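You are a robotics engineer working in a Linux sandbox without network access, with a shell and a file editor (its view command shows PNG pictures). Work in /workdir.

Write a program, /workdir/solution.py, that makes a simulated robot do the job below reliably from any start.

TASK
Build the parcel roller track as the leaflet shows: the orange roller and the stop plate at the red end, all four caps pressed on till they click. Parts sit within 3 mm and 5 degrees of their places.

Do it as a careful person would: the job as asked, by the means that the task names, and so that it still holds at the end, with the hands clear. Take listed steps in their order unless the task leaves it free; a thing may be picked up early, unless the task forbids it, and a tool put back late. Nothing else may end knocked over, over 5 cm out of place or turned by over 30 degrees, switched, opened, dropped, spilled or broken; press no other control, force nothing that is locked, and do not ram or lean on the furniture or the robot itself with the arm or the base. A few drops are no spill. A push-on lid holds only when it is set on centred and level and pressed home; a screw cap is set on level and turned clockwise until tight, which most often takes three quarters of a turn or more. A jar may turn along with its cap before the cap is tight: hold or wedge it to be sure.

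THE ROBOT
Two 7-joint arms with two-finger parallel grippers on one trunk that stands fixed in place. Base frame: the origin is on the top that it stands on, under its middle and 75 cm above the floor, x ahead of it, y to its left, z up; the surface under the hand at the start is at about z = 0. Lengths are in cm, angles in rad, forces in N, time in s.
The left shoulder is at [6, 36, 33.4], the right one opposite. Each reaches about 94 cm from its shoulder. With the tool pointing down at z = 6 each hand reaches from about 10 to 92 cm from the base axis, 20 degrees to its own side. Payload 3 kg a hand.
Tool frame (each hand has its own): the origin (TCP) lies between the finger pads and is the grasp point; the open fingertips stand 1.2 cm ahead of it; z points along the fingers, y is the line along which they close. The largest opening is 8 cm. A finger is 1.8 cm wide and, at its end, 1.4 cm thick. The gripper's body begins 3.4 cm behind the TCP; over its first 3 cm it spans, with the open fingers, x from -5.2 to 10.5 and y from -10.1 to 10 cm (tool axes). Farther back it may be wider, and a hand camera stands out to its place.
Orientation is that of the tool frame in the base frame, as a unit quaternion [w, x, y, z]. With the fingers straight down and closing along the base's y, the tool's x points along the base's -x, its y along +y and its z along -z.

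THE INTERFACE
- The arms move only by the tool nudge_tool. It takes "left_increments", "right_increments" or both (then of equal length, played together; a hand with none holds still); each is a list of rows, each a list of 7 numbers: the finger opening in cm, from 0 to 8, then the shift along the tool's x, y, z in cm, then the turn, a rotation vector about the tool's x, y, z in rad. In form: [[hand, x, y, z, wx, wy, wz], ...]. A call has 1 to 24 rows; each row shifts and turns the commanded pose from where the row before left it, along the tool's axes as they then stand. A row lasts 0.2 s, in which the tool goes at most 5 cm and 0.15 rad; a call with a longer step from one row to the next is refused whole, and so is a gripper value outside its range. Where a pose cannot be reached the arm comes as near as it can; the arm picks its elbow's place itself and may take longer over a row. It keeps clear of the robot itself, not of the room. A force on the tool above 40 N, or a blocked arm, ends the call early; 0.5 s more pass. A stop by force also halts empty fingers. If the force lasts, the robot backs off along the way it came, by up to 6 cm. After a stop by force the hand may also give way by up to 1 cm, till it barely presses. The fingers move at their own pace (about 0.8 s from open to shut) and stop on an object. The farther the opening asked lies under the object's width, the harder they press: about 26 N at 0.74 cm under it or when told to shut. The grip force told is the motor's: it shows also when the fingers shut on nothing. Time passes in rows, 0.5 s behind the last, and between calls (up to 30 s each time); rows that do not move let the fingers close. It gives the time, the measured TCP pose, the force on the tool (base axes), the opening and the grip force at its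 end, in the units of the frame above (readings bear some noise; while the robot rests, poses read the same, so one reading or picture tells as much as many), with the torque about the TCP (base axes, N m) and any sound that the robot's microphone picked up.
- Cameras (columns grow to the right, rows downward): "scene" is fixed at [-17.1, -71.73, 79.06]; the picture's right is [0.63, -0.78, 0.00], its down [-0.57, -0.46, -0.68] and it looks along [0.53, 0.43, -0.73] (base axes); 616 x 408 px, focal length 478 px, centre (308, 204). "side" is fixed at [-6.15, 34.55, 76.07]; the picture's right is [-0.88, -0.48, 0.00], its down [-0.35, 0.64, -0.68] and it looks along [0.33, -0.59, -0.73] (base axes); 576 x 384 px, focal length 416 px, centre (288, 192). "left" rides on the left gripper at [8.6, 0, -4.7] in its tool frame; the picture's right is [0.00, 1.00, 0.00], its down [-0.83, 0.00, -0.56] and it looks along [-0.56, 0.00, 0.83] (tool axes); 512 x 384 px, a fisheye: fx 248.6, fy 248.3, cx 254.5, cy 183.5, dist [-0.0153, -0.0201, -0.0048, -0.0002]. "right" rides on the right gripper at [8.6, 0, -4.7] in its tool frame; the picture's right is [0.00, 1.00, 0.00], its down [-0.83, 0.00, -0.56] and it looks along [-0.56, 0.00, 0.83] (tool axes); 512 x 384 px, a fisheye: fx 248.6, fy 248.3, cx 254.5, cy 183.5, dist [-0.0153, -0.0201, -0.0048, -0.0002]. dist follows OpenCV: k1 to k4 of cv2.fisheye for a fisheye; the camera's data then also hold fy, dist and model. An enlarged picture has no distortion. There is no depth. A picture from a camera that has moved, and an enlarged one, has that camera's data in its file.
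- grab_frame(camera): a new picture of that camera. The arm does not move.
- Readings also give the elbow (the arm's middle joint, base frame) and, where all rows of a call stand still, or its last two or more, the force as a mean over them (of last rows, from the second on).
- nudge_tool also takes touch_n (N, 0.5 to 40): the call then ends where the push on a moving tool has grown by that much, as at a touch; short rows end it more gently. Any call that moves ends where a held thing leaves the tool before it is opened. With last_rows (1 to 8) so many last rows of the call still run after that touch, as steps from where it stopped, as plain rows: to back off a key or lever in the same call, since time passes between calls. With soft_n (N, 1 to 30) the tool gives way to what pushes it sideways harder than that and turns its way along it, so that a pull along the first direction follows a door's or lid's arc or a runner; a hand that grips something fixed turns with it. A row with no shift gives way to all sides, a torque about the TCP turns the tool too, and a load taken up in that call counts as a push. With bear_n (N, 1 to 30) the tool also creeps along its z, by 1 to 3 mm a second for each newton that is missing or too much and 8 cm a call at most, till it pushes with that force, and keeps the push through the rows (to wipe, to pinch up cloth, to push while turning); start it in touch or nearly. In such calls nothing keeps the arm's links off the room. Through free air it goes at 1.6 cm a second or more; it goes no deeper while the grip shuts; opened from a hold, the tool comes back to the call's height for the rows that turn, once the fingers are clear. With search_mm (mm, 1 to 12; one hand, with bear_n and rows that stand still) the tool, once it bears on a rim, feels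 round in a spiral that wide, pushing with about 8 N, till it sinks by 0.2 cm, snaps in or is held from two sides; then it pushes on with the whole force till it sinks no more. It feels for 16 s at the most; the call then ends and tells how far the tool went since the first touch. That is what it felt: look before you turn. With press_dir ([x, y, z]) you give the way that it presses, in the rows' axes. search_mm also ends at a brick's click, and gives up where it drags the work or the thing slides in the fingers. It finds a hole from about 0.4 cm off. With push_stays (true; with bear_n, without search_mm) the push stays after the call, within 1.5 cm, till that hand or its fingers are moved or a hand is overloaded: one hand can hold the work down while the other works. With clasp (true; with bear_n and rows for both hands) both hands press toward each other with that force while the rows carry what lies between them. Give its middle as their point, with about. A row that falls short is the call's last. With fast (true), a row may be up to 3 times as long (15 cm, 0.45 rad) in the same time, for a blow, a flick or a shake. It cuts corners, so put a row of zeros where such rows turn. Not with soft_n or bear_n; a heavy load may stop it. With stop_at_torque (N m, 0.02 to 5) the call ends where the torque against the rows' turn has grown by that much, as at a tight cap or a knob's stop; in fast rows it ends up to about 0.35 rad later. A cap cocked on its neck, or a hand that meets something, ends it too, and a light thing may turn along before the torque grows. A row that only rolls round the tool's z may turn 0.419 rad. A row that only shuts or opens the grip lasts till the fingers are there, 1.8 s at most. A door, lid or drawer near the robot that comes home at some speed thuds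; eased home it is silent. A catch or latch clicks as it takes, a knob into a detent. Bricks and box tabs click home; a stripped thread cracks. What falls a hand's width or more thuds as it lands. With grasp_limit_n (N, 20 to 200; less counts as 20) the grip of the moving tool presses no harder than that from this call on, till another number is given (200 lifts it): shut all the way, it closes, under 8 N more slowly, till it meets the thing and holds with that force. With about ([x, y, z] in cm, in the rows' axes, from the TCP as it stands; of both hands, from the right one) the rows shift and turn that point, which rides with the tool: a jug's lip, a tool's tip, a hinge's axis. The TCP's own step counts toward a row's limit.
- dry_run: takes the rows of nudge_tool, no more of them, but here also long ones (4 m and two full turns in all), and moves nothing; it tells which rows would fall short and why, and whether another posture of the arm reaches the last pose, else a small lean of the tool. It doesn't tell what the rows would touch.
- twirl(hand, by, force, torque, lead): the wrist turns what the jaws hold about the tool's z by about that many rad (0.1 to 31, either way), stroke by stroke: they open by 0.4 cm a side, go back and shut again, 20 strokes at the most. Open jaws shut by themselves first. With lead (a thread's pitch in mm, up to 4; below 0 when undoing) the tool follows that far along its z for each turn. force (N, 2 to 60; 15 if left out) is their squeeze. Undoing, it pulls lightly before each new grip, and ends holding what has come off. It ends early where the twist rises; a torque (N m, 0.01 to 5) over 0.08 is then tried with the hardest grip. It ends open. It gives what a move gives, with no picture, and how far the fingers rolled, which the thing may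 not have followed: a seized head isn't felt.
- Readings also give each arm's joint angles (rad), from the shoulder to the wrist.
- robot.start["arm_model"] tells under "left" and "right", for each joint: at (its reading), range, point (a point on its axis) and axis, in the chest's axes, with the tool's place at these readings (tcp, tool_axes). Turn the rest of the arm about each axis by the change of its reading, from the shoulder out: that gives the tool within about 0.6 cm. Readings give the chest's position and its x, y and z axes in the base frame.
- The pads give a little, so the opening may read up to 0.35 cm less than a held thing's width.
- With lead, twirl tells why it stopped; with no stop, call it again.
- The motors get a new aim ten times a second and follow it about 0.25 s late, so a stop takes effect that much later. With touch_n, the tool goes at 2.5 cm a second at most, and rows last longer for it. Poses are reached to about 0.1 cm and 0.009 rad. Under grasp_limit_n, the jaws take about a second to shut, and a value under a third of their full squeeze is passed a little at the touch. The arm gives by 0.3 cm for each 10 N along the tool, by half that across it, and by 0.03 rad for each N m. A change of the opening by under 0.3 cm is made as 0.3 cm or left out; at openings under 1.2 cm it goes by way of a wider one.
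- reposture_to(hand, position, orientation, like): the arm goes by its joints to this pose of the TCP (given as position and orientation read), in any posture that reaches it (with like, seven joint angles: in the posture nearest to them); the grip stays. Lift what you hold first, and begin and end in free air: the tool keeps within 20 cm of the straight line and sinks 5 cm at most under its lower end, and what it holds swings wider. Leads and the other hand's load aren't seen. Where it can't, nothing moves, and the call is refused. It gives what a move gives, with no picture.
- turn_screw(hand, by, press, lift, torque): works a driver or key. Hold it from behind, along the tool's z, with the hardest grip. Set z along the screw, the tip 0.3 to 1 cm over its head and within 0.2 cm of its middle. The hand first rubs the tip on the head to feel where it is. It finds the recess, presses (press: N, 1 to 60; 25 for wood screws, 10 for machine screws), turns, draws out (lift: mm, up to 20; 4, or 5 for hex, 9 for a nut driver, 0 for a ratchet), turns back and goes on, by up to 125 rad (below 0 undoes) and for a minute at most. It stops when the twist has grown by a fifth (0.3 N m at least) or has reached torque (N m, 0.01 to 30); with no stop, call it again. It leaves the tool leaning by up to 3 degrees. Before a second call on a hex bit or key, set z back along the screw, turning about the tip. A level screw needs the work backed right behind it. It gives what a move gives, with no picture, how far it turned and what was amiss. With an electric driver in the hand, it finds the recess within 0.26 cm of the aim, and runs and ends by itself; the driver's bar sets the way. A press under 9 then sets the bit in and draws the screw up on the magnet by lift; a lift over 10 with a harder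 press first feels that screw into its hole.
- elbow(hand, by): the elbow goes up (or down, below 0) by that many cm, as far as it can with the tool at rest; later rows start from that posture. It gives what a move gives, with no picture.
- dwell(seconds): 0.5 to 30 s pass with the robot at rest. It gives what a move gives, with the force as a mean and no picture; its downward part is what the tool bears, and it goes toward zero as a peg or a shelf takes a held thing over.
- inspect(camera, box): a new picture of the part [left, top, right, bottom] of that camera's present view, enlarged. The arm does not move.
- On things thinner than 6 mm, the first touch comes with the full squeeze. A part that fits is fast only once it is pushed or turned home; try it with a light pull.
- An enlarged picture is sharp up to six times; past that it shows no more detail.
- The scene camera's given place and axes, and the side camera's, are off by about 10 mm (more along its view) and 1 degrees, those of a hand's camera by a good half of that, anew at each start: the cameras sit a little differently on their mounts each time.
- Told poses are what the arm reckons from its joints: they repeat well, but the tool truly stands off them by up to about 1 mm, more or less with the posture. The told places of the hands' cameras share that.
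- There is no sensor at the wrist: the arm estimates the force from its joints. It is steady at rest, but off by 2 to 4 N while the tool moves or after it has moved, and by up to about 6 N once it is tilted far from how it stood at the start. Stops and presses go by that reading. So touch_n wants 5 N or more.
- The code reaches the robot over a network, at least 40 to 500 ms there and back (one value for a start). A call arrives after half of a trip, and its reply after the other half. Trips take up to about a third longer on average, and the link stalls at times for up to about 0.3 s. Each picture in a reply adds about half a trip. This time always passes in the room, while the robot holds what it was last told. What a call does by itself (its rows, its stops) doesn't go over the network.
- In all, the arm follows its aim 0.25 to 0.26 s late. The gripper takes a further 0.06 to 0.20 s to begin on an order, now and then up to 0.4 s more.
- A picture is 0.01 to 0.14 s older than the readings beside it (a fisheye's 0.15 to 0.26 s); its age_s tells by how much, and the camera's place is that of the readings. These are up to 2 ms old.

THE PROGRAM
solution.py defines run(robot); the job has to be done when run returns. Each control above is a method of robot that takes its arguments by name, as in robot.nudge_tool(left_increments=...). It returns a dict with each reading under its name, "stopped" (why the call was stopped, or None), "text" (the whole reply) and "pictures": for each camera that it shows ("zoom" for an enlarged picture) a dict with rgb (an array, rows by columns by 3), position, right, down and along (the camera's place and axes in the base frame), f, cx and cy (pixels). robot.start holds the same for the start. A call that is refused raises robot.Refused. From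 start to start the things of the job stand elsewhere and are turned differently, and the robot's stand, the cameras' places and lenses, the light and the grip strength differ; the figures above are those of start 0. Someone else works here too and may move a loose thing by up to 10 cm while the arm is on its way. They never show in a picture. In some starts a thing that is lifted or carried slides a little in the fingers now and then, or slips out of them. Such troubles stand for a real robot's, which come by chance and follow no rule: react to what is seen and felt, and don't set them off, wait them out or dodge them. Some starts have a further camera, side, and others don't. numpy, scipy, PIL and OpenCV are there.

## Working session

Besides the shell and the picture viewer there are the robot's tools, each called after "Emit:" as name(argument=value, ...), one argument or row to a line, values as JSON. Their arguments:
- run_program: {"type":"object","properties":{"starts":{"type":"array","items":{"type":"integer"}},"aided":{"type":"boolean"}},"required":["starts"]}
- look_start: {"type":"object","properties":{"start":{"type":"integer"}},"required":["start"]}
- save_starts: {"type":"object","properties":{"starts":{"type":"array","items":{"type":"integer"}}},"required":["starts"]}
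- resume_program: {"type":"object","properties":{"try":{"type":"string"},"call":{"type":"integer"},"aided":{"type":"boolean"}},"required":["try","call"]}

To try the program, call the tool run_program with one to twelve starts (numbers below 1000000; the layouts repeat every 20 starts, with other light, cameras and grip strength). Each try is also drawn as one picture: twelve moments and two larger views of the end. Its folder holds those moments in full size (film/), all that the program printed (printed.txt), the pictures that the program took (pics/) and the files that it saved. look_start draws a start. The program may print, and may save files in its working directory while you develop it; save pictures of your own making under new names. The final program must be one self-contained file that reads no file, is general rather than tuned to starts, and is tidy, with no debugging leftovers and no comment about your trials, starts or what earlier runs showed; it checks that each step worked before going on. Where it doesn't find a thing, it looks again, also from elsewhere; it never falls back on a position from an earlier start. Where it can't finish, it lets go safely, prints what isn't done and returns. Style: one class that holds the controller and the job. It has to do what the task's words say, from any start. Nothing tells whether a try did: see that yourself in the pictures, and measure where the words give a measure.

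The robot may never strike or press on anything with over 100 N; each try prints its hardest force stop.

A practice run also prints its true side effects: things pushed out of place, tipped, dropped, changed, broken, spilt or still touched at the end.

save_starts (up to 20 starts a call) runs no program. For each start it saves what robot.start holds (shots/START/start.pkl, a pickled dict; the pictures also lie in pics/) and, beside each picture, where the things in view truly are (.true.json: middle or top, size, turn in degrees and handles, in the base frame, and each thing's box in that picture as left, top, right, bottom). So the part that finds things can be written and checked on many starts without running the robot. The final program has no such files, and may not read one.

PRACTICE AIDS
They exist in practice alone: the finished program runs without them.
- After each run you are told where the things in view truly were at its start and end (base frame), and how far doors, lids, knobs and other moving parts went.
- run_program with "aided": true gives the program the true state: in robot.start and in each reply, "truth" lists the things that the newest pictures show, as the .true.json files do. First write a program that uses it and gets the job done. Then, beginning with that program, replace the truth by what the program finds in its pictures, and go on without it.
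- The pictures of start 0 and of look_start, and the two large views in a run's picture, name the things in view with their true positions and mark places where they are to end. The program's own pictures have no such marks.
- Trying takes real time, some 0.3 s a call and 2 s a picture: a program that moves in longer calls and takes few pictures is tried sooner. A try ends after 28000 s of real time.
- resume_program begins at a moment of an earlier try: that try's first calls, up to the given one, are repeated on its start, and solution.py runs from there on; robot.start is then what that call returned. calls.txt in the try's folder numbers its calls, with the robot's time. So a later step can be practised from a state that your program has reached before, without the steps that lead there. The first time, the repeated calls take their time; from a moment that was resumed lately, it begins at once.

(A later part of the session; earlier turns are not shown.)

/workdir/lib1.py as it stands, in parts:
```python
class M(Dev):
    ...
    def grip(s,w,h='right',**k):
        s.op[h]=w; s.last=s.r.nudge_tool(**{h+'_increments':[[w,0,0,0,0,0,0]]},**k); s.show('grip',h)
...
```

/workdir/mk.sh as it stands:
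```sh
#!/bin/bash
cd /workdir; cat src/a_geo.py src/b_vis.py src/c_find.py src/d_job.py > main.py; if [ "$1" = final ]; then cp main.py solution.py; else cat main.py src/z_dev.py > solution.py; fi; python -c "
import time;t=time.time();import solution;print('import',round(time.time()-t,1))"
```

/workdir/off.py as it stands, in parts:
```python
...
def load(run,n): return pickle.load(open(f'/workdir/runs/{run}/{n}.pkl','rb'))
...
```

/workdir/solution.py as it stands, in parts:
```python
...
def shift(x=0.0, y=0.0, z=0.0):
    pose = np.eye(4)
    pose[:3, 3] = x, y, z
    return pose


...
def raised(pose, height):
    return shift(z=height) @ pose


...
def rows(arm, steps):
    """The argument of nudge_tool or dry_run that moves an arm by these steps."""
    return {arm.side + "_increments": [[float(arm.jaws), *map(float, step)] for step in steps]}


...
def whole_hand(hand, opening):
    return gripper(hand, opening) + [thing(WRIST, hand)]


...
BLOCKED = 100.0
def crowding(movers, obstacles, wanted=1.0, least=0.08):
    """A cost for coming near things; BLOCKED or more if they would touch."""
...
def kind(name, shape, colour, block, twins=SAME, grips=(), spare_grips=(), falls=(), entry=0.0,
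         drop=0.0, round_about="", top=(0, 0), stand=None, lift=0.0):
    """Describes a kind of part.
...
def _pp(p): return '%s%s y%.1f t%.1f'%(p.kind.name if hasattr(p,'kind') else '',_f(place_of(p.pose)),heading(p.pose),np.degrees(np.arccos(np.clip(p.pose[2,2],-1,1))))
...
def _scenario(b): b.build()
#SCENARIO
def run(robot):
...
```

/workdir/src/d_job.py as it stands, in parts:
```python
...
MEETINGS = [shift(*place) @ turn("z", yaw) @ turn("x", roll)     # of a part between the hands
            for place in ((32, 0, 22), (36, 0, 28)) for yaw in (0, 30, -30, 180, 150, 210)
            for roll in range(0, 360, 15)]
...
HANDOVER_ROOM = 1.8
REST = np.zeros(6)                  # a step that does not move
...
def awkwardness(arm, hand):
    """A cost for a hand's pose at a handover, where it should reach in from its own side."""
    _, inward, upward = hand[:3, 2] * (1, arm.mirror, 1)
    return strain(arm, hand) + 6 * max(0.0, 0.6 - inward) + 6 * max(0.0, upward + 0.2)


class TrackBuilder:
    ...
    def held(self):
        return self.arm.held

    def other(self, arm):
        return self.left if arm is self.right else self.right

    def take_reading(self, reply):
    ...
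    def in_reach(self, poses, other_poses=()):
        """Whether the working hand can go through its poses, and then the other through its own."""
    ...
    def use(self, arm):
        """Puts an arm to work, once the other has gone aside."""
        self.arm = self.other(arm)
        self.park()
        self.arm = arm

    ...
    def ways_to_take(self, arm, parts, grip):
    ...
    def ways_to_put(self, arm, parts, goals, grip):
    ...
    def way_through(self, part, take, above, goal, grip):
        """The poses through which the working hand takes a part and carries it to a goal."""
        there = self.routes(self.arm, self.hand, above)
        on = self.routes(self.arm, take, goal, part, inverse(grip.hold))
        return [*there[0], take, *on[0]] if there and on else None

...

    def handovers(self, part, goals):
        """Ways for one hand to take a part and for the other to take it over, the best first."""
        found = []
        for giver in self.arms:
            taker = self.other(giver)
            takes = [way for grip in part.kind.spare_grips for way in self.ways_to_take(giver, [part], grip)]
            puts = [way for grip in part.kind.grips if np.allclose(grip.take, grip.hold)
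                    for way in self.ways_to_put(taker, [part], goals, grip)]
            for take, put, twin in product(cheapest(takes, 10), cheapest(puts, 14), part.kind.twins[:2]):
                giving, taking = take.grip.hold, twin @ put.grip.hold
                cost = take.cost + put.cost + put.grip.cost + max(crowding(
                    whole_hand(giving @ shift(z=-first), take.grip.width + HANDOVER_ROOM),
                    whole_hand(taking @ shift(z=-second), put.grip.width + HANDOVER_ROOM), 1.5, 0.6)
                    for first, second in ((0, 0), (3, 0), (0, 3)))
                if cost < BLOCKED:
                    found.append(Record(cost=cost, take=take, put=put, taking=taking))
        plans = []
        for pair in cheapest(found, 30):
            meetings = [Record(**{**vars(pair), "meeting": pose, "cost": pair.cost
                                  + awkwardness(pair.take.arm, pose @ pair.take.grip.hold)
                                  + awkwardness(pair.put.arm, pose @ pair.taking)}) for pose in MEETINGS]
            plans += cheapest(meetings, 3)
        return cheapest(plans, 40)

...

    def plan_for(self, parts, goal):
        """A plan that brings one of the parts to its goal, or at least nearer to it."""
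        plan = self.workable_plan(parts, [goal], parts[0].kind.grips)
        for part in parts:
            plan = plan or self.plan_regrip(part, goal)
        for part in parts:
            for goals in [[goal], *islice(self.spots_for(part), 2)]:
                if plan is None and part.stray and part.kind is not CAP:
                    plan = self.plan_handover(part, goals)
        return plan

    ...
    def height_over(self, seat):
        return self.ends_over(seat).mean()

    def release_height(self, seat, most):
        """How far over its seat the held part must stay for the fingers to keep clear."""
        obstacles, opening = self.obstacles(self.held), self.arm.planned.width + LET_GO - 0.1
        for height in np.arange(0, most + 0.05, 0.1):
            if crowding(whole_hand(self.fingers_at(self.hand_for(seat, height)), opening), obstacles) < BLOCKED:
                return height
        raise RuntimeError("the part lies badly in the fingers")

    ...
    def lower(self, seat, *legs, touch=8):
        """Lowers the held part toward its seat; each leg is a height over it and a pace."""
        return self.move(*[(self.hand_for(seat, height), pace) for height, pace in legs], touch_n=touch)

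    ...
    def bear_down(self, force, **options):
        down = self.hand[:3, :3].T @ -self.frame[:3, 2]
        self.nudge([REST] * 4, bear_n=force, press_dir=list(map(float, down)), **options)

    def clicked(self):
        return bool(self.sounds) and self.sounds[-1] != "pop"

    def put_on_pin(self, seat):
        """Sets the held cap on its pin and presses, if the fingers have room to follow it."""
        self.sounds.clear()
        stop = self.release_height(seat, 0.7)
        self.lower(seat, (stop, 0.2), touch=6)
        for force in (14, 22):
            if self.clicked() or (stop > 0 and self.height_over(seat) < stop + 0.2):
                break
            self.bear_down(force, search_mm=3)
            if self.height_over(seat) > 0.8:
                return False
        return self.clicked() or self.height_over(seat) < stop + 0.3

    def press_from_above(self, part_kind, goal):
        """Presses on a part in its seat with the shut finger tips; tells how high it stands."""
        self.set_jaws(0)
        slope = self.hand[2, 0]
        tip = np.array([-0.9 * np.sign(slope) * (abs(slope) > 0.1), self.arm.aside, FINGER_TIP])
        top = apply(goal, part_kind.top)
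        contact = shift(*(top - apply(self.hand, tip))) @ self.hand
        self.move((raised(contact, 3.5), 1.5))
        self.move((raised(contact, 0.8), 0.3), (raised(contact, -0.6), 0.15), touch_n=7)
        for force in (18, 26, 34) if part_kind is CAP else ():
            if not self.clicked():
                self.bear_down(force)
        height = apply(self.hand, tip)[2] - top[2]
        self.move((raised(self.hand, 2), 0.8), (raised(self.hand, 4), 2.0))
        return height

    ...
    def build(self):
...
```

```bash
cd /workdir && grep -n -i 'force.*stop\|above 40\|blocked\|stopped' runs/027_start6/log.txt | grep -v TOUCH | sed -E 's/ J\[[^]]*\]//' | cut -c1-330 | head; echo; awk '/^plan_handover left/{c++} c==2' runs/027_start6/log.txt | head -42 | sed -E 's/ J\[[^]]*\]//' | cut -c1-250
```

```text
232:  #411 608s R[34.80 12.15 11.39][13 35 1] F[-2 1 -1] op0.00 stopped in row 5 (right hand): the held thing left the tool
313:  #527 805s L[34.96 11.25 4.84][9 25 -0] F[0 2 -1] op0.00 stopped in row 5 (left hand): the held thing left the tool
388:  #638 1007s R[18.16 -37.37 8.47][-1 49 -0] F[-2 -6 5] op1.90 the right tool went since the first touch: [0.02, 0.01, 0.01] stopped in row 4 (right hand): the force on the tool passed its limit at 48 N (the readings are from after the stop)
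412:  #669 1066s R[17.77 -10.33 8.20][90 30 -0] F[-1 0 1] op1.90 the right tool went since the first touch: [-0.13, -0.05, 0.02] stopped in row 4 (right hand): it sank and bears again, or is held from two sides
413:  #670 1072s R[17.72 -10.38 8.06][89 30 -0] F[-3 -1 2] op1.90 the right tool went since the first touch: [-0.05, -0.05, -0.11] heard: snap stopped in row 4 (right hand): it sank and bears again, or is held from two sides
431:  #696 1117s R[29.62 -37.70 8.27][-40 30 0] F[0 -0 -2] op1.90 the right tool went since the first touch: [-0.02, -0.06, 0.06] stopped in row 4 (right hand): it sank and bears again, or is held from two sides
432:  #697 1122s R[29.62 -37.65 8.08][-40 30 -0] F[-0 -2 -3] op1.90 the right tool went since the first touch: [0.0, 0.04, -0.11] heard: snap stopped in row 4 (right hand): it sank and bears again, or is held from two sides
450:  #723 1167s R[29.30 -10.25 8.27][90 30 -1] F[-1 1 2] op1.90 the right tool went since the first touch: [-0.04, -0.01, 0.02] stopped in row 4 (right hand): it sank and bears again, or is held from two sides
451:  #724 1174s R[29.32 -10.27 8.13][90 31 0] F[-1 1 1] op1.90 the right tool went since the first touch: [0.02, -0.01, -0.11] heard: snap stopped in row 4 (right hand): it sank and bears again, or is held from two sides

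plan_handover left guide bar[32.03 10.67 1.29] y9.7 t89.6 cost 3.6 take[35.10 11.20 2.58][10 25 -0] put[29.56 -22.31 6.13][90 29 0] hold[3.13 1.27 0.00][-25 0 -90] meet[38.16 2.51 28.63][8 12 -62] [34.79 -1.20 28.75][-165 25 -33] (3.5s)
  #567 887s L[35.10 11.19 8.69][9 25 -1] F[1 3 -1] op3.33 
  #570 891s L[34.99 11.19 6.01][10 24 -0] F[2 1 0] op3.33 
  #571 894s L[35.02 11.21 2.63][10 25 -0] F[3 3 -0] op3.33 
  #572 895s L[35.01 11.21 2.61][10 25 -0] F[3 3 -0] op2.14 
  #573 897s L[35.04 11.20 5.08][10 25 -0] F[0 2 -1] op2.14 
pick True   T[32.0, 10.6, 3.8] y9.0 t90 
  #574 898s L[35.00 11.24 9.06][10 25 -0] F[2 1 -2] op2.14 
locate_held 1.00/134 1.00/134 1.00/238 guide bar[31.93 10.67 7.72] y9.7 t89.5 slid[0.01 -0.05 0.04][-0.0 0.0 0.4] T[31.9, 10.7, 7.7] y9.0 t90 
  #580 905s L[38.14 2.51 28.66][8 12 -62] F[1 1 0] op2.14 
  #582 911s R[36.44 -27.02 40.47][108 20 -22] F[-1 1 -0] op3.20 
  #583 915s R[33.58 -5.00 33.52][-165 25 -34] F[0 -1 -2] op3.20 
  #584 919s R[34.79 -1.23 28.83][-165 25 -34] F[-2 -1 -1] op3.20 
  #585 920s R[34.83 -1.31 28.81][-165 25 -33] F[1 -2 -0] op1.39 
  #586 921s L[38.22 2.44 28.68][8 12 -62] F[2 0 2] op3.94 
  #587 923s L[37.98 7.81 31.35][8 12 -62] F[2 1 3] op3.94 
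  #589 928s L[27.93 66.02 35.93][45 15 -0] F[2 1 -0] op3.94 
  #591 934s R[27.44 -22.28 10.80][90 29 0] F[-2 1 -1] op1.39 
locate_held 1.00/125 1.00/125 1.00/223 guide bar[27.53 -23.95 9.99] y90.1 t0.5 slid[-0.02 -0.07 0.04][0.0 0.5 -0.2] T[27.4, -23.9, 10.0] y-90.0 t1 
locate_track 0.75/243 0.74/238 0.84/217 [23.71 -23.97 1.34] y-90.1 t0.2 
  #596 939s R[29.62 -22.35 9.91][90 29 -0] F[-2 1 1] op1.39 
  #597 940s R[29.57 -22.30 9.94][90 29 0] F[-2 1 0] op1.39 
  #598 941s R[29.54 -22.31 9.94][90 28 0] F[-1 2 0] op1.39 
  #599 945s R[29.51 -22.33 8.25][90 29 0] F[-4 1 2] op1.39 
locate_held 1.00/122 1.00/122 1.00/220 guide bar[29.59 -24.00 7.42] y90.0 t0.5 slid[-0.03 -0.08 0.04][-0.0 0.7 -0.1] T[29.5, -23.9, 7.4] y-90.0 t1 
  #604 950s R[29.47 -22.35 6.18][90 28 -0] F[-3 -1 1] op1.39 stopped in row 10 (right hand): TOUCH
thread True h[0.10 0.12] 
  #605 951s R[29.47 -22.35 6.18][90 28 -0] F[-2 0 0] op2.89 
  #606 954s R[29.46 -22.39 11.13][90 28 -0] F[-2 2 -0] op2.89 
  #610 957s R[36.53 -22.40 13.19][90 28 -0] F[-3 1 -2] op2.89 
seated True 0.99/377 0.99/411 guide bar[29.57 -23.97 5.23] y89.9 t0.2 T[29.5, -23.9, 5.3] y-90.0 t0 
  #614 974s R[27.97 -66.02 35.94][-45 15 -0] F[0 0 -0] op2.89 
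  #615 dry left hand would fall short: row 12, 13, 14 (row 12: the arm would meet the other arm; short by 8.1 cm and 0.035 rad; no clear posture reaches the last pose from here)
  #617 dry left hand would fall short: row 11, 12, 13, 14 (row 11: the arm would meet the other arm; short by 2.2 cm and 0.035 rad; no clear posture reaches the last pose from here)
  #619 dry left hand would fall short: row 11, 12, 13, 14 (row 11: the arm would meet the other arm; short by 2.4 cm and 0.017 rad; no clear posture reaches the last pose from here)
workable_plan right cap[34.96 -9.98 1.43] y-0.3 t0.0 cost 9.6 take[35.00 -9.75 2.23][80 49 0] put[18.08 -37.34 8.52][-0 49 -0] hold[0.23 0.00 0.80][0 49 0] (9.5s)
  #623 982s R[34.98 -9.78 8.15][79 49 -1] F[-2 2 0] op3.20 
  #626 986s R[34.98 -9.69 5.70][80 49 0] F[-2 1 -0] op3.20 
  #627 989s R[34.94 -9.68 2.32][80 49 0] F[-2 1 1] op3.20 
  #628 990s R[34.93 -9.68 2.32][80 49 0] F[-2 1 1] op1.90 
  #629 992s R[34.93 -9.69 4.79][80 49 0] F[-1 3 -0] op1.90 
pick True   T[34.8, -10.0, 3.9] y-90.0 t0 
```

```bash
cd /workdir && sed -n 378,398p runs/027_start6/log.txt | sed -E 's/ J\[[^]]*\]//' | cut -c1-260; for r in 026_start2 026_start3 027_start{4,7,8,9,10}; do echo == $r; grep -B3 -m1 '^put_on_pin' runs/$r/log.txt | sed -E 's/ J\[[^]]*\]//' | cut -c1-220; done
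```

```text
  #626 986s R[34.98 -9.69 5.70][80 49 0] F[-2 1 -0] op3.20 
  #627 989s R[34.94 -9.68 2.32][80 49 0] F[-2 1 1] op3.20 
  #628 990s R[34.93 -9.68 2.32][80 49 0] F[-2 1 1] op1.90 
  #629 992s R[34.93 -9.69 4.79][80 49 0] F[-1 3 -0] op1.90 
pick True   T[34.8, -10.0, 3.9] y-90.0 t0 
  #631 997s R[19.82 -37.39 10.55][-0 49 0] F[1 1 -2] op1.90 
locate_held 0.94/39 0.94/37 0.94/80 cap[19.60 -37.32 9.72] y-0.1 t0.3 slid[0.00 0.05 -0.04][0.0 0.1 -0.0] T[19.5, -37.3, 9.7] y-170.0 t0 
locate_track 0.78/241 0.78/240 0.92/257 [23.75 -23.95 1.41] y-90.2 t0.2 
  #636 1002s R[18.12 -37.34 9.77][-0 49 -0] F[0 2 -1] op1.90 
  #637 1003s R[18.09 -37.31 9.14][-0 49 -0] F[-0 0 -1] op1.90 stopped in row 5 (right hand): TOUCH
  #638 1007s R[18.16 -37.37 8.47][-1 49 -0] F[-2 -6 5] op1.90 the right tool went since the first touch: [0.02, 0.01, 0.01] stopped in row 4 (right hand): the force on the tool passed its limit at 48 N (the readings are from after the stop)
put_on_pin True h0.34 [] 
  #639 1008s R[18.17 -37.40 8.49][-0 49 0] F[-1 1 -1] op2.38 
  #640 1010s R[18.15 -37.33 13.50][-0 49 0] F[0 0 -3] op2.38 
  #641 1011s R[18.15 -37.33 13.50][-0 49 0] F[0 0 -4] op0.00 
  #642 1013s R[18.17 -37.33 13.14][-0 49 0] F[1 -0 -2] op0.00 
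  #643 1017s R[18.22 -37.38 9.69][-0 49 0] F[-1 1 -1] op0.00 stopped in row 16 (right hand): TOUCH
  #644 1018s R[18.38 -37.39 9.57][-0 49 0] F[-1 0 16] op0.00 heard: snap
  #645 1020s R[18.22 -37.35 13.19][-0 49 0] F[1 -0 -3] op0.00 
press_from_above h-0.04 ['snap'] 
  #649 1024s R[18.23 -30.31 15.17][-0 49 0] F[-1 -0 -2] op0.00 
== 026_start2
locate_track 0.74/206 0.74/202 0.94/279 [23.48 -24.02 1.40] y-89.9 t0.3 
  #481 680s R[18.08 -37.44 9.85][0 48 -0] F[0 -0 -2] op1.89 
  #482 682s R[18.09 -37.40 8.63][0 48 -0] F[-1 1 -0] op1.89 
put_on_pin True h0.43 [] 
== 026_start3
locate_track 0.88/322 0.89/330 0.96/311 [23.50 -23.95 1.36] y-89.7 t0.2 
  #468 604s R[17.77 -37.42 9.79][0 49 -0] F[1 2 -0] op1.90 
  #469 606s R[17.83 -37.46 8.51][-0 48 -1] F[2 0 -0] op1.90 
put_on_pin True h0.38 [] 
== 027_start4
locate_track 0.89/320 0.90/329 0.84/272 [23.71 -23.92 1.40] y-90.3 t0.2 
  #524 654s R[18.10 -37.30 9.67][-1 49 -0] F[-1 2 1] op1.91 
  #525 656s R[18.07 -37.30 8.62][-0 49 -0] F[-1 -0 3] op1.91 
put_on_pin True h0.61 [] 
== 027_start7
locate_track 0.90/316 0.90/315 0.89/282 [23.74 -24.02 1.38] y-90.1 t0.2 
  #469 632s R[18.18 -37.36 9.65][-0 49 -0] F[-1 -1 0] op1.91 
  #470 635s R[18.20 -37.37 8.46][-0 48 0] F[-2 -2 -3] op1.91 stopped in row 7 (right hand): TOUCH
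put_on_pin True h0.49 [] 
== 027_start8
locate_track 0.88/316 0.87/314 0.89/303 [23.50 -23.96 1.33] y-90.1 t0.3 
  #477 602s R[18.12 -37.40 9.68][0 49 0] F[0 -2 1] op1.90 
  #478 604s R[18.11 -37.41 8.62][-1 49 -0] F[0 -2 -0] op1.90 
put_on_pin True h0.64 [] 
== 027_start9
  #464 613s R[18.03 -37.34 9.70][0 49 -0] F[-1 3 -2] op1.88 
  #465 615s R[18.04 -37.36 8.54][0 49 -0] F[-3 1 -1] op1.88 stopped in row 8 (right hand): TOUCH
  #466 633s R[17.98 -37.40 8.21][1 46 2] F[-4 2 10] op1.88 right hand out of reach, approached as far as the arm can: row 4 (row 4: joint 4 at its end (1 is at the shoulder); short by 0.0 cm and 0.0 rad) the right tool w
put_on_pin True h0.14 [] 
== 027_start10
locate_track 0.90/325 0.90/331 0.87/264 [23.55 -23.90 1.43] y-89.8 t0.2 
  #450 648s R[18.13 -37.37 9.64][-0 49 -0] F[1 -0 2] op1.88 
  #451 650s R[18.16 -37.42 8.61][0 49 0] F[-0 -0 2] op1.88 
put_on_pin True h0.60 [] 
```

```bash
cd /workdir && cp -r src old/src_027 && python - <<'E'
p='src/d_job.py'; s=open(p).read()
a=s.index('    def put_on_pin'); b=s.index('    def press_from_above')
s=s[:a]+'''    def put_on_pin(self, seat):
        """Sets the held cap on its pin and presses, if the fingers have room to follow it."""
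        self.sounds.clear()
        stop = self.release_height(seat, 0.7)
        for touch in (6, 8):
            if self.lower(seat, (stop, 0.2), touch=touch) or self.height_over(seat) < 0.8:
                break
        else:
            self.bear_down(8, search_mm=3)
        if self.height_over(seat) > 0.85:
            return False
        for force in (14, 22) if stop == 0 else ():
            self.bear_down(force, search_mm=3)
            if self.clicked():
                break
        return True

'''+s[b:]
s=s.replace('''            if not self.clicked():
                self.bear_down(force)
''','''            self.bear_down(force)
            if self.clicked():
                break
''')
a=s.index('    def handovers'); b=s.index('    def plan_for')
s=s[:a]+'''    def handovers(self, giver, part, goals):
        """Ways for one hand to take a part and for the other to take it over."""
        taker, pairs, plans = self.other(giver), [], []
        takes = [way for grip in part.kind.spare_grips for way in self.ways_to_take(giver, [part], grip)]
        puts = [way for grip in part.kind.grips if takes and np.allclose(grip.take, grip.hold)
                for way in self.ways_to_put(taker, [part], goals, grip)]
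        for take, put, twin in product(cheapest(takes, 10), cheapest(puts, 14), part.kind.twins[:2]):
            giving, taking = take.grip.hold, twin @ put.grip.hold
            cost = take.cost + put.cost + put.grip.cost + max(crowding(
                whole_hand(giving @ shift(z=-first), take.grip.width + HANDOVER_ROOM),
                whole_hand(taking @ shift(z=-second), put.grip.width + HANDOVER_ROOM), 1.5, 0.6)
                for first, second in ((0, 0), (3, 0), (0, 3)))
            if cost < BLOCKED:
                pairs.append(Record(cost=cost, take=take, put=put, taking=taking))
        for pair in cheapest(pairs, 24):
            plans += cheapest((Record(take=pair.take, put=pair.put, taking=pair.taking, meeting=pose,
                                      cost=pair.cost + awkwardness(giver, pose @ pair.take.grip.hold)
                                      + awkwardness(taker, pose @ pair.taking)) for pose in MEETINGS), 3)
        return cheapest(plans, 30)

    def plan_handover(self, part, goals):
        """The best handover for which both arms have a free way."""
        for plan in cheapest(plan for giver in self.arms for plan in self.handovers(giver, part, goals)):
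            take, put, taking = plan.take, plan.put, plan.meeting @ plan.taking
            self.use(take.arm)
            self.use(put.arm)
            second = self.way_through(part, taking, taking @ shift(z=-6),
                                      raised(put.hand, part.kind.entry + 1.3), put.grip)
            if not second or not self.in_reach([*second, put.hand]):
                continue
            self.use(take.arm)
            first = self.way_through(part, take.hand, raised(take.hand, 6),
                                     plan.meeting @ take.grip.hold, take.grip)
            if first and self.in_reach(first, second[:7]):
                return plan
        return None

'''+s[b:]
open(p,'w').write(s)
E
cat > src/drops.py <<'E'
def _scenario(b):
    rng=np.random.default_rng(int(abs(b.robot.start['right_position'][0])*1000)+SALT)
    todo={k:rng.uniform(0.05,1) for k in KINDS_TO_DROP(rng)}; print('drops',todo)
    orig=b.nudge
    def nudge(steps,**o):
        if b.held is not None and _sys._getframe(2).f_code.co_name=='travel' and b.held.kind.name in todo and len(steps)>6:
            name=b.held.kind.name; cut=max(1,int((len(steps)-3)*todo.pop(name))); arm=b.arm
            r=rows(arm,steps[:cut+2][-24:]); 
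            if cut+2>24: orig(steps[:cut+2-24])
            for row in r[arm.side+'_increments'][-3:]: row[0]=min(8,b.opening+0.6)
            b.take_reading(b.robot.nudge_tool(**r)); print('DROP',name,_pp(b.held))
            orig([REST]); raise RuntimeError("the part slipped in the fingers")
        return orig(steps,**o)
    b.nudge=nudge; b.build()
E
cat > mkd.sh <<'E'
#!/bin/bash
# mkd.sh salt 'python expr of rng' : dev build with injected drops
cd /workdir; ./mk.sh >/dev/null; python - "$1" "$2" <<'P'
import sys
s=open('solution.py').read().replace('#SCENARIO','SALT=%s\nKINDS_TO_DROP=lambda rng:%s\n'%(sys.argv[1],sys.argv[2])+open('src/drops.py').read()); open('solution.py','w').write(s)
P
python -c "import solution;print('ok')"
E
chmod +x mkd.sh; ./mkd.sh 0 '["rail","blue roller","ramp","stop plate","guide bar","cap"]'; python - <<'E'
import pickle
for k in range(11,20): print(k,pickle.load(open(f'/workdir/shots/{k}/start.pkl','rb'))['right_position'])
E
```

```text
ok
11 [46.82, -41.19, 29.9]
12 [41.16, -54.08, 34.76]
13 [49.51, -45.52, 27.03]
14 [50.54, -44.28, 25.06]
15 [43.48, -51.2, 32.97]
16 [42.67, -49.04, 27.79]
17 [34.76, -44.33, 33.88]
18 [39.66, -46.68, 32.09]
19 [47.11, -47.9, 30.48]
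```

Emit:
run_program(
  starts=[11,12,13,14],
  aided=true,
)

```text
start 11: the program ran to its end; ended at 4641 s after 3060 calls; force stops 1, the hardest at 40 N; side effects: none; picture: runs/028_start11/film.png
truly, at the start (base frame, cm): slotted rail middle [29.8, -4.0, 2.0], turned 0.0 degrees; yellow guide bar middle [29.8, 6.4, 1.7], turned 0.0 degrees; slotted rail middle [29.8, 1.2, 2.0], turned 0.0 degrees; yellow guide bar middle [35.0, 14.6, 1.7], turned -6.0 degrees; blue roller middle [22.4, -45.6, 2.1], turned -90.0 degrees; blue roller middle [22.4, -58.6, 2.1], turned -90.0 degrees; blue roller middle [37.2, -45.6, 2.1], turned -90.0 degrees; blue roller middle [37.2, -52.1, 2.1], turned -90.0 degrees; orange brake roller middle [22.4, -52.1, 2.1], turned -90.0 degrees; red stop plate middle [40.3, -13.5, 3.9], turned 0.0 degrees; green ramp middle [39.2, -33.0, 2.2], turned 0.0 degrees; push cap middle [37.1, -11.1, 1.5], turned -38.0 degrees; push cap middle [34.8, -15.5, 1.5], turned -90.0 degrees; push cap middle [34.8, -32.5, 1.5], turned -90.0 degrees; push cap middle [34.8, -38.0, 1.5], turned -90.0 degrees; track leaflet middle [55.2, -24.0, 13.3], turned -90.0 degrees
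truly, at the end (base frame, cm): slotted rail middle [17.7, -24.1, 2.8], turned -90.0 degrees; yellow guide bar middle [29.5, -23.9, 5.3], turned -90.0 degrees; slotted rail middle [29.4, -24.1, 2.8], turned -90.0 degrees; yellow guide bar middle [17.7, -23.9, 5.3], turned -90.0 degrees; blue roller middle [23.6, -15.5, 3.3], turned -90.0 degrees; blue roller middle [23.6, -28.4, 3.3], turned -90.0 degrees; blue roller middle [23.7, -24.0, 3.3], turned -90.0 degrees; blue roller middle [23.5, -19.8, 3.3], turned 90.0 degrees; orange brake roller middle [23.7, -32.7, 3.3], turned -90.0 degrees; red stop plate middle [23.6, -35.7, 4.5], turned 90.0 degrees; green ramp middle [23.6, -11.3, 3.0], turned -90.0 degrees; push cap middle [17.8, -37.4, 7.3], turned -100.0 degrees; push cap middle [21.9, -30.7, 4.0], turned 142.0 degrees; push cap middle [29.4, -37.4, 7.3], turned 166.0 degrees; push cap middle [17.8, -10.6, 7.3], turned 65.0 degrees; washcloth middle [23.0, -79.8, 2.2], its own corners [[21.9, -84.6, 0.3], [29.1, -75.8, 0.3], [19.6, -77.7, 3.9], [13.7, -86.8, 0.3]], 28% lying open
truly, parts that move: right drawer of the table slides from 0 (shut) to 310 (open) mm: 0 at the start, 0 to 0 on the way, 0 at the end
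done 14 /15 travel #101 the part slipped in the fingers; travel #244 the part slipped in the fingers; travel #473 the part slipped in the fingers; pick #508 the part is no longer where it was 0.10/-158; travel #582 the part slipped in the fingers; travel #754 the part slipped in the fingers; travel #941 the part slipped in the fingers; attempt #1231 there is no way to take the part;

start 12: the program ran to its end; ended at 4136 s after 2493 calls; force stops 0; side effects: none; picture: runs/028_start12/film.png
truly, at the start (base frame, cm): slotted rail middle [29.8, -4.0, 2.0], turned 0.0 degrees; yellow guide bar middle [29.8, 6.4, 1.7], turned 0.0 degrees; slotted rail middle [29.8, 1.2, 2.0], turned 0.0 degrees; yellow guide bar middle [29.8, 11.6, 1.7], turned 0.0 degrees; blue roller middle [22.4, -45.6, 2.1], turned -90.0 degrees; blue roller middle [22.4, -58.6, 2.1], turned -90.0 degrees; blue roller middle [37.2, -45.6, 2.1], turned -90.0 degrees; blue roller middle [37.2, -52.1, 2.1], turned -90.0 degrees; orange brake roller middle [22.4, -52.1, 2.1], turned -90.0 degrees; red stop plate middle [40.3, -13.5, 3.9], turned 0.0 degrees; green ramp middle [39.2, -33.0, 2.2], turned 0.0 degrees; push cap middle [35.9, -12.4, 1.5], turned -156.0 degrees; push cap middle [35.4, -18.5, 1.5], turned -4.0 degrees; push cap middle [34.8, -32.5, 1.5], turned -90.0 degrees; push cap middle [34.8, -38.0, 1.5], turned -90.0 degrees; track leaflet middle [55.2, -24.0, 13.3], turned -90.0 degrees
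truly, at the end (base frame, cm): slotted rail middle [17.7, -24.0, 2.8], turned 90.0 degrees; yellow guide bar middle [17.7, -23.9, 5.3], turned -90.0 degrees; slotted rail middle [29.4, -24.0, 2.8], turned -90.0 degrees; yellow guide bar middle [29.4, -23.9, 5.3], turned -90.0 degrees; blue roller middle [23.5, -15.4, 3.3], turned -90.0 degrees; blue roller middle [23.6, -28.3, 3.3], turned -90.0 degrees; blue roller middle [23.6, -24.0, 3.3], turned -90.0 degrees; blue roller middle [23.5, -19.7, 3.3], turned 90.0 degrees; orange brake roller middle [23.6, -32.6, 3.3], turned -90.0 degrees; red stop plate middle [23.7, -35.6, 4.5], turned -90.0 degrees; green ramp middle [23.5, -11.3, 3.0], turned -90.0 degrees; push cap middle [29.1, -3.1, 1.6], turned 89.0 degrees; push cap middle [17.8, -10.6, 7.3], turned -40.0 degrees; push cap middle [27.7, -30.5, 3.8], turned -89.0 degrees; push cap middle [17.8, -37.4, 7.3], turned 2.0 degrees; washcloth middle [23.0, -79.8, 2.2], its own corners [[21.9, -84.6, 0.3], [29.1, -75.8, 0.3], [19.6, -77.7, 3.9], [13.7, -86.8, 0.3]], 28% lying open
done 13 /15 travel #101 the part slipped in the fingers; travel #178 the part slipped in the fingers; travel #259 the part slipped in the fingers; travel #416 the part slipped in the fingers; travel #681 the part slipped in the fingers; pick #768 the hand met something on its way down 0.95/255; travel #843 the part slipped in the fingers; travel #980 the part slipped in the fingers;

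start 13: the program ran to its end; ended at 2284 s after 1618 calls; force stops 0; side effects: none; picture: runs/028_start13/film.png
truly, at the start (base frame, cm): slotted rail middle [29.8, -4.0, 2.0], turned 0.0 degrees; yellow guide bar middle [29.8, 6.4, 1.7], turned 0.0 degrees; slotted rail middle [29.8, 1.2, 2.0], turned 0.0 degrees; yellow guide bar middle [29.6, 14.4, 1.7], turned 172.0 degrees; blue roller middle [22.4, -45.6, 2.1], turned -90.0 degrees; blue roller middle [22.4, -58.6, 2.1], turned -90.0 degrees; blue roller middle [37.2, -45.6, 2.1], turned -90.0 degrees; blue roller middle [37.2, -52.1, 2.1], turned -90.0 degrees; orange brake roller middle [22.4, -52.1, 2.1], turned -90.0 degrees; red stop plate middle [40.3, -13.5, 3.9], turned 0.0 degrees; green ramp middle [39.2, -33.0, 2.2], turned 0.0 degrees; push cap middle [34.8, -10.0, 1.5], turned -90.0 degrees; push cap middle [34.2, -17.0, 1.5], turned 171.0 degrees; push cap middle [33.7, -34.5, 1.5], turned 75.0 degrees; push cap middle [34.8, -38.0, 1.5], turned -90.0 degrees; track leaflet middle [55.2, -24.0, 13.3], turned -90.0 degrees
truly, at the end (base frame, cm): slotted rail middle [17.8, -24.0, 2.8], turned -90.0 degrees; yellow guide bar middle [29.5, -24.0, 5.3], turned -90.0 degrees; slotted rail middle [29.5, -24.0, 2.8], turned -90.0 degrees; yellow guide bar middle [17.7, -24.0, 5.3], turned 90.0 degrees; blue roller middle [23.6, -15.4, 3.3], turned -90.0 degrees; blue roller middle [23.7, -24.0, 3.3], turned -90.0 degrees; blue roller middle [23.6, -19.7, 3.3], turned -90.0 degrees; blue roller middle [23.7, -28.3, 3.3], turned 90.0 degrees; orange brake roller middle [23.6, -32.6, 3.3], turned -90.0 degrees; red stop plate middle [23.7, -35.6, 4.5], turned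 -89.0 degrees; green ramp middle [23.6, -11.3, 3.0], turned -90.0 degrees; push cap middle [23.3, -26.1, 4.2], turned 42.0 degrees; push cap middle [29.4, -37.4, 7.3], turned 140.0 degrees; push cap middle [17.8, -10.6, 7.3], turned 165.0 degrees; push cap middle [17.8, -37.4, 7.3], turned -10.0 degrees; washcloth middle [23.0, -79.8, 2.2], its own corners [[21.9, -84.6, 0.3], [29.1, -75.8, 0.3], [19.6, -77.7, 3.9], [13.7, -86.8, 0.3]], 28% lying open
done 14 /15 travel #101 the part slipped in the fingers; travel #244 the part slipped in the fingers; travel #414 the part slipped in the fingers; travel #488 the part slipped in the fingers; travel #564 the part slipped in the fingers; travel #687 the part slipped in the fingers; attempt #892 the part was not found; attempt #955 the part was not found;

start 14: the program ran to its end; ended at 2259 s after 1605 calls; force stops 0; side effects: none; picture: runs/028_start14/film.png
truly, at the start (base frame, cm): slotted rail middle [29.8, -4.0, 2.0], turned 0.0 degrees; yellow guide bar middle [29.8, 6.4, 1.7], turned 0.0 degrees; slotted rail middle [29.8, 1.2, 2.0], turned 0.0 degrees; yellow guide bar middle [38.8, 15.0, 1.7], turned 7.0 degrees; blue roller middle [22.4, -45.6, 2.1], turned -90.0 degrees; blue roller middle [22.4, -58.6, 2.1], turned -90.0 degrees; blue roller middle [37.2, -45.6, 2.1], turned -90.0 degrees; blue roller middle [37.2, -52.1, 2.1], turned -90.0 degrees; orange brake roller middle [22.4, -52.1, 2.1], turned -90.0 degrees; red stop plate middle [40.3, -13.5, 3.9], turned 0.0 degrees; green ramp middle [39.2, -33.0, 2.2], turned 0.0 degrees; push cap middle [34.8, -10.0, 1.5], turned -90.0 degrees; push cap middle [34.8, -15.5, 1.5], turned -90.0 degrees; push cap middle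 [33.7, -30.2, 1.5], turned -171.0 degrees; push cap middle [34.8, -38.0, 1.5], turned -90.0 degrees; track leaflet middle [55.2, -24.0, 13.3], turned -90.0 degrees
truly, at the end (base frame, cm): slotted rail middle [17.7, -24.1, 2.8], turned -90.0 degrees; yellow guide bar middle [17.7, -23.9, 5.3], turned 90.0 degrees; slotted rail middle [29.5, -24.1, 2.8], turned 90.0 degrees; yellow guide bar middle [29.5, -23.9, 5.3], turned 90.0 degrees; blue roller middle [23.6, -15.5, 3.3], turned -90.0 degrees; blue roller middle [23.6, -24.1, 3.3], turned -90.0 degrees; blue roller middle [23.6, -19.8, 3.3], turned -90.0 degrees; blue roller middle [23.6, -28.3, 3.3], turned 90.0 degrees; orange brake roller middle [23.6, -32.7, 3.3], turned -90.0 degrees; red stop plate middle [23.6, -35.6, 4.5], turned -90.0 degrees; green ramp middle [23.6, -11.4, 3.0], turned -90.0 degrees; push cap middle [30.4, 0.8, 1.6], turned 88.0 degrees; push cap middle [17.8, -10.6, 7.3], turned -11.0 degrees; push cap middle [29.4, -37.4, 7.3], turned 149.0 degrees; push cap middle [17.8, -37.4, 7.3], turned -39.0 degrees; washcloth middle [23.0, -79.8, 2.2], its own corners [[21.9, -84.6, 0.3], [29.1, -75.8, 0.3], [19.6, -77.7, 3.9], [13.7, -86.8, 0.3]], 28% lying open
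done 14 /15 travel #97 the part slipped in the fingers; travel #234 the part slipped in the fingers; travel #392 the part slipped in the fingers; travel #469 the part slipped in the fingers; travel #544 the part slipped in the fingers; travel #664 the part slipped in the fingers; attempt #897 the part was not found; attempt #965 the part was not found;
```

```bash
cd /workdir && cat > tr.sh <<'E'
#!/bin/bash
# tr.sh run : trouble lines only
grep -E '^(DROP|!!|forget|survey|find_fallen|press_home|cpu|plan_handover [lr]|The track|Not done|Stopped|Trace)' runs/$1/log.txt | grep -v 'the part slipped in the fingers\|forget attempt' | sed -E 's/ \([0-9.]+s\)//; s/ hold\[.*//' | cut -c1-${W:-150} | uniq | head -${N:-40}
E
chmod +x tr.sh; for r in 028_start1{1,2}; do echo "=== $r"; N=42 ./tr.sh $r; done
```

```text
=== 028_start11
DROP rail rail[19.79 -23.93 10.77] y89.7 t0.3
find_fallen rail True rail[24.09 -21.55 2.83] y-76.6 t0.0 T[24.2, -21.5, 2.8] y-76.0 t0
survey missing [] open 15
DROP blue roller blue roller[26.80 -34.20 10.58] y-0.1 t0.5
forget survey cap[34.69 -32.54 1.44] y-0.4 t0.0 0.98/116 
forget survey cap[34.68 -38.06 1.44] y0.0 t0.0 0.02/-124 
find_fallen blue roller True blue roller[29.79 -40.93 1.91] y8.1 t0.8 T[29.9, -41.0, 1.8] y98.0 t90
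find_fallen cap True cap[34.70 -34.22 1.55] y-16.3 t0.5 T[34.8, -34.2, 1.5] y-88.0 t0
find_fallen cap True cap[34.75 -31.42 1.54] y23.1 t0.3 T[34.8, -31.4, 1.5] y-87.0 t0
survey missing [] open 12
DROP ramp ramp[38.81 -28.08 11.06] y-112.8 t2.6
find_fallen ramp True ramp[39.01 -31.38 2.24] y-99.8 t0.3 T[39.1, -31.4, 2.2] y-10.0 t0
survey missing [] open 8
!! pick #508 the part is no longer where it was 0.10/-158
find_fallen ramp True ramp[39.13 -39.31 2.22] y-98.9 t0.1 T[39.2, -39.3, 2.2] y-9.0 t0
survey missing [] open 8
DROP stop plate stop plate[28.24 -28.98 12.65] y27.6 t1.6
forget survey cap[34.75 -31.42 1.54] y23.1 t0.3 0.03/-112 
find_fallen stop plate True stop plate[35.59 -27.44 2.02] y56.0 t83.7 T[35.7, -27.4, 2.0] y-86.0 t83
find_fallen cap False 
survey missing ['cap'] open 7
plan_handover right stop plate[35.59 -27.44 2.02] y56.0 t83.7 cost 7.4 take[36.72 -25.54 2.88][55 19 -7] put[24.59 -35.57 7.10][-0 22 -0]
DROP guide bar guide bar[28.77 -2.81 10.60] y137.0 t0.3
find_fallen guide bar True guide bar[29.00 -0.42 1.75] y-21.1 t2.3 T[29.1, -0.3, 1.7] y-21.0 t0
find_fallen cap True cap[34.76 -31.53 1.30] y-13.7 t179.7 T[34.9, -31.5, 1.5] y-87.0 t0
survey missing [] open 6
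DROP cap cap[20.72 -35.59 10.23] y-2.5 t0.3
find_fallen cap False 
survey missing ['cap'] open 4
forget set_down cap[29.71 1.22 2.13] y180.0 t20.0 0.83/67 
find_fallen cap True cap[30.10 1.14 1.47] y-175.9 t0.2 T[30.2, 1.2, 1.5] y-39.0 t0
find_fallen cap False 
survey missing ['cap'] open 4
!! attempt #1231 there is no way to take the part 
find_fallen cap True cap[34.44 -34.43 1.30] y22.8 t179.6 T[34.6, -34.4, 1.5] y-88.0 t0
find_fallen cap True cap[34.77 -31.54 1.51] y-23.6 t0.5 T[34.9, -31.5, 1.5] y-87.0 t0
find_fallen cap False 
survey missing ['cap'] open 3
!! attempt #1360 there is no way to take the part 
find_fallen cap True cap[34.47 -34.43 1.49] y26.6 t0.3 T[34.6, -34.4, 1.5] y-88.0 t0
find_fallen cap True cap[34.77 -31.54 1.31] y-53.2 t179.7 T[34.9, -31.5, 1.5] y-87.0 t0
find_fallen cap False 
=== 028_start12
DROP rail rail[30.85 -12.22 10.89] y146.1 t0.2
forget survey cap[35.94 -12.51 1.44] y-0.1 t0.0 0.68/37 
find_fallen rail True rail[13.83 50.51 1.30] y180.0 t176.5 T[29.8, 1.2, 2.0] y0.0 t0
find_fallen cap False 
survey missing ['cap'] open 15
forget survey rail[13.83 50.51 1.30] y180.0 t176.5 0.19/-148 
find_fallen rail True rail[29.81 0.95 2.01] y179.9 t0.3 T[29.8, 1.1, 2.0] y0.0 t0
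find_fallen rail True rail[31.21 -9.57 5.73] y157.9 t16.2 T[31.2, -9.5, 5.7] y-22.0 t16
find_fallen cap True cap[35.94 -12.48 1.27] y-95.7 t179.7 T[35.9, -12.4, 1.5] y-156.0 t0
survey missing [] open 15
find_fallen rail True rail[21.47 -16.33 2.09] y-120.0 t89.3 T[21.5, -16.2, 2.1] y60.0 t90
survey missing [] open 15
plan_handover left rail[21.47 -16.33 2.09] y-120.0 t89.3 cost 5.4 take[20.39 -18.22 3.16][-120 5 -1] put[17.75 -20.70 3.89][90 36 0]
DROP blue roller blue roller[26.91 -34.39 10.75] y0.1 t0.4
forget survey blue roller[22.32 -58.68 2.09] y-0.0 t0.0 0.92/300 
forget survey cap[34.81 -32.65 1.44] y-0.2 t0.0 0.98/113 
forget survey cap[34.80 -38.17 1.44] y0.3 t0.0 0.00/-128 
find_fallen blue roller True blue roller[22.42 -58.67 2.17] y179.9 t0.2 T[22.4, -58.6, 2.1] y-90.0 t90
find_fallen blue roller True blue roller[30.27 -41.18 1.89] y-176.4 t0.4 T[30.2, -41.1, 1.8] y94.0 t90
find_fallen cap True cap[34.59 -31.84 1.54] y153.0 t0.2 T[34.6, -31.8, 1.5] y-72.0 t0
find_fallen cap False 
survey missing ['cap'] open 12
DROP ramp ramp[25.44 -12.90 11.06] y-174.7 t0.5
forget survey cap[35.44 -18.63 1.44] y-0.3 t0.0 0.00/-128 
find_fallen ramp True ramp[34.73 -19.01 2.62] y-109.0 t12.1 T[34.7, -18.9, 2.6] y-19.0 t12
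find_fallen cap True cap[36.03 -33.34 1.55] y118.0 t0.4 T[36.0, -33.3, 1.5] y-30.0 t0
find_fallen cap True cap[43.51 -22.57 1.36] y-42.6 t179.6 T[43.5, -22.5, 1.5] y-31.0 t0
survey missing [] open 8
!! pick #768 the hand met something on its way down 0.95/255
find_fallen ramp True ramp[34.71 -19.00 2.62] y-109.0 t12.3 T[34.7, -18.9, 2.6] y-19.0 t12
survey missing [] open 8
DROP stop plate stop plate[39.49 -15.15 12.50] y84.1 t3.9
forget survey cap[35.94 -12.48 1.27] y-95.7 t179.7 0.00/-128 
find_fallen stop plate True stop plate[37.60 -11.75 2.53] y-74.6 t84.3 T[37.6, -11.6, 2.5] y0.0 t84
find_fallen cap False 
survey missing ['cap'] open 7
plan_handover left stop plate[37.60 -11.75 2.53] y-74.6 t84.3 cost 3.6 take[38.24 -13.68 3.52][-75 2 -6] put[25.75 -35.68 7.07][-0 33 -0]
DROP guide bar guide bar[29.96 6.27 10.07] y-0.1 t0.7
find_fallen guide bar True guide bar[30.13 6.43 1.70] y-179.8 t0.2 T[30.1, 6.5, 1.7] y0.0 t0
find_fallen cap True cap[36.38 -12.04 1.31] y152.3 t179.1 T[36.3, -12.0, 1.5] y-154.0 t0
survey missing [] open 6
DROP cap cap[21.39 -36.77 10.16] y-5.1 t0.2
```

```bash
cd /workdir && for r in 028_start1{3,4}; do echo "=== $r"; N=27 ./tr.sh $r; done; du -sh runs; df -h . | tail -1
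```

```text
=== 028_start13
DROP rail rail[19.90 -24.11 10.75] y90.2 t0.2
find_fallen rail True rail[24.18 -21.56 2.84] y104.1 t0.1 T[24.2, -21.5, 2.8] y-76.0 t0
survey missing [] open 15
DROP blue roller blue roller[23.57 -28.42 10.69] y0.1 t0.1
find_fallen blue roller True blue roller[25.35 -27.30 4.24] y177.3 t20.3 T[25.3, -27.2, 4.2] y83.0 t110
survey missing [] open 12
DROP ramp ramp[36.06 -24.00 11.07] y-129.4 t3.5
find_fallen ramp True ramp[38.53 -26.89 2.15] y-117.7 t0.0 T[38.5, -26.8, 2.2] y-28.0 t0
survey missing [] open 8
DROP stop plate stop plate[29.51 -27.92 12.46] y33.6 t1.7
find_fallen stop plate True stop plate[32.94 -24.95 5.48] y59.3 t23.6 T[32.9, -24.8, 5.5] y-32.0 t24
survey missing [] open 7
DROP guide bar guide bar[23.80 -11.91 10.49] y117.6 t0.1
find_fallen guide bar True guide bar[26.03 -4.21 3.00] y-43.9 t5.2 T[26.0, -4.1, 3.0] y136.0 t6
survey missing [] open 6
DROP cap cap[22.07 -32.95 10.34] y13.1 t0.3
find_fallen cap False 
survey missing ['cap'] open 4
find_fallen cap False 
survey missing ['cap'] open 1
!! attempt #892 the part was not found 
find_fallen cap False 
survey missing ['cap'] open 1
!! attempt #955 the part was not found 
find_fallen cap False 
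survey missing ['cap'] open 1
!! attempt #1008 the part was not found 
=== 028_start14
DROP rail rail[30.83 -6.87 10.92] y168.9 t0.5
find_fallen rail True rail[30.04 -4.37 2.03] y179.8 t0.2 T[30.1, -4.3, 2.0] y0.0 t0
survey missing [] open 15
DROP blue roller blue roller[33.74 -46.26 10.65] y-0.3 t0.3
find_fallen blue roller True blue roller[37.08 -48.84 2.96] y169.5 t0.5 T[37.1, -48.8, 2.9] y80.0 t90
survey missing [] open 12
DROP ramp ramp[43.13 -27.83 11.10] y-112.8 t2.6
find_fallen ramp True ramp[39.65 -30.60 2.20] y-96.9 t0.2 T[39.7, -30.5, 2.2] y-7.0 t0
survey missing [] open 8
DROP stop plate stop plate[29.43 -27.87 12.54] y33.7 t1.8
find_fallen stop plate True stop plate[33.15 -24.49 5.36] y55.6 t22.0 T[33.2, -24.4, 5.4] y-34.0 t22
survey missing [] open 7
DROP guide bar guide bar[27.48 0.26 10.50] y16.6 t0.3
find_fallen guide bar True guide bar[29.94 5.97 1.70] y-0.6 t1.6 T[30.0, 6.1, 1.7] y0.0 t0
survey missing [] open 6
DROP cap cap[34.79 -10.11 10.29] y80.2 t0.3
find_fallen cap True cap[34.88 -10.10 1.31] y-32.7 t178.9 T[34.9, -10.0, 1.5] y-87.0 t0
survey missing [] open 4
forget set_down cap[29.82 1.12 2.13] y180.0 t112.0 0.59/35 
find_fallen cap False 
survey missing ['cap'] open 1
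!! attempt #897 the part was not found 
find_fallen cap False 
survey missing ['cap'] open 1
!! attempt #965 the part was not found 
find_fallen cap False 
survey missing ['cap'] open 1
2.8G	runs
/dev/vda        252G  4.4G   77G   6% /
```

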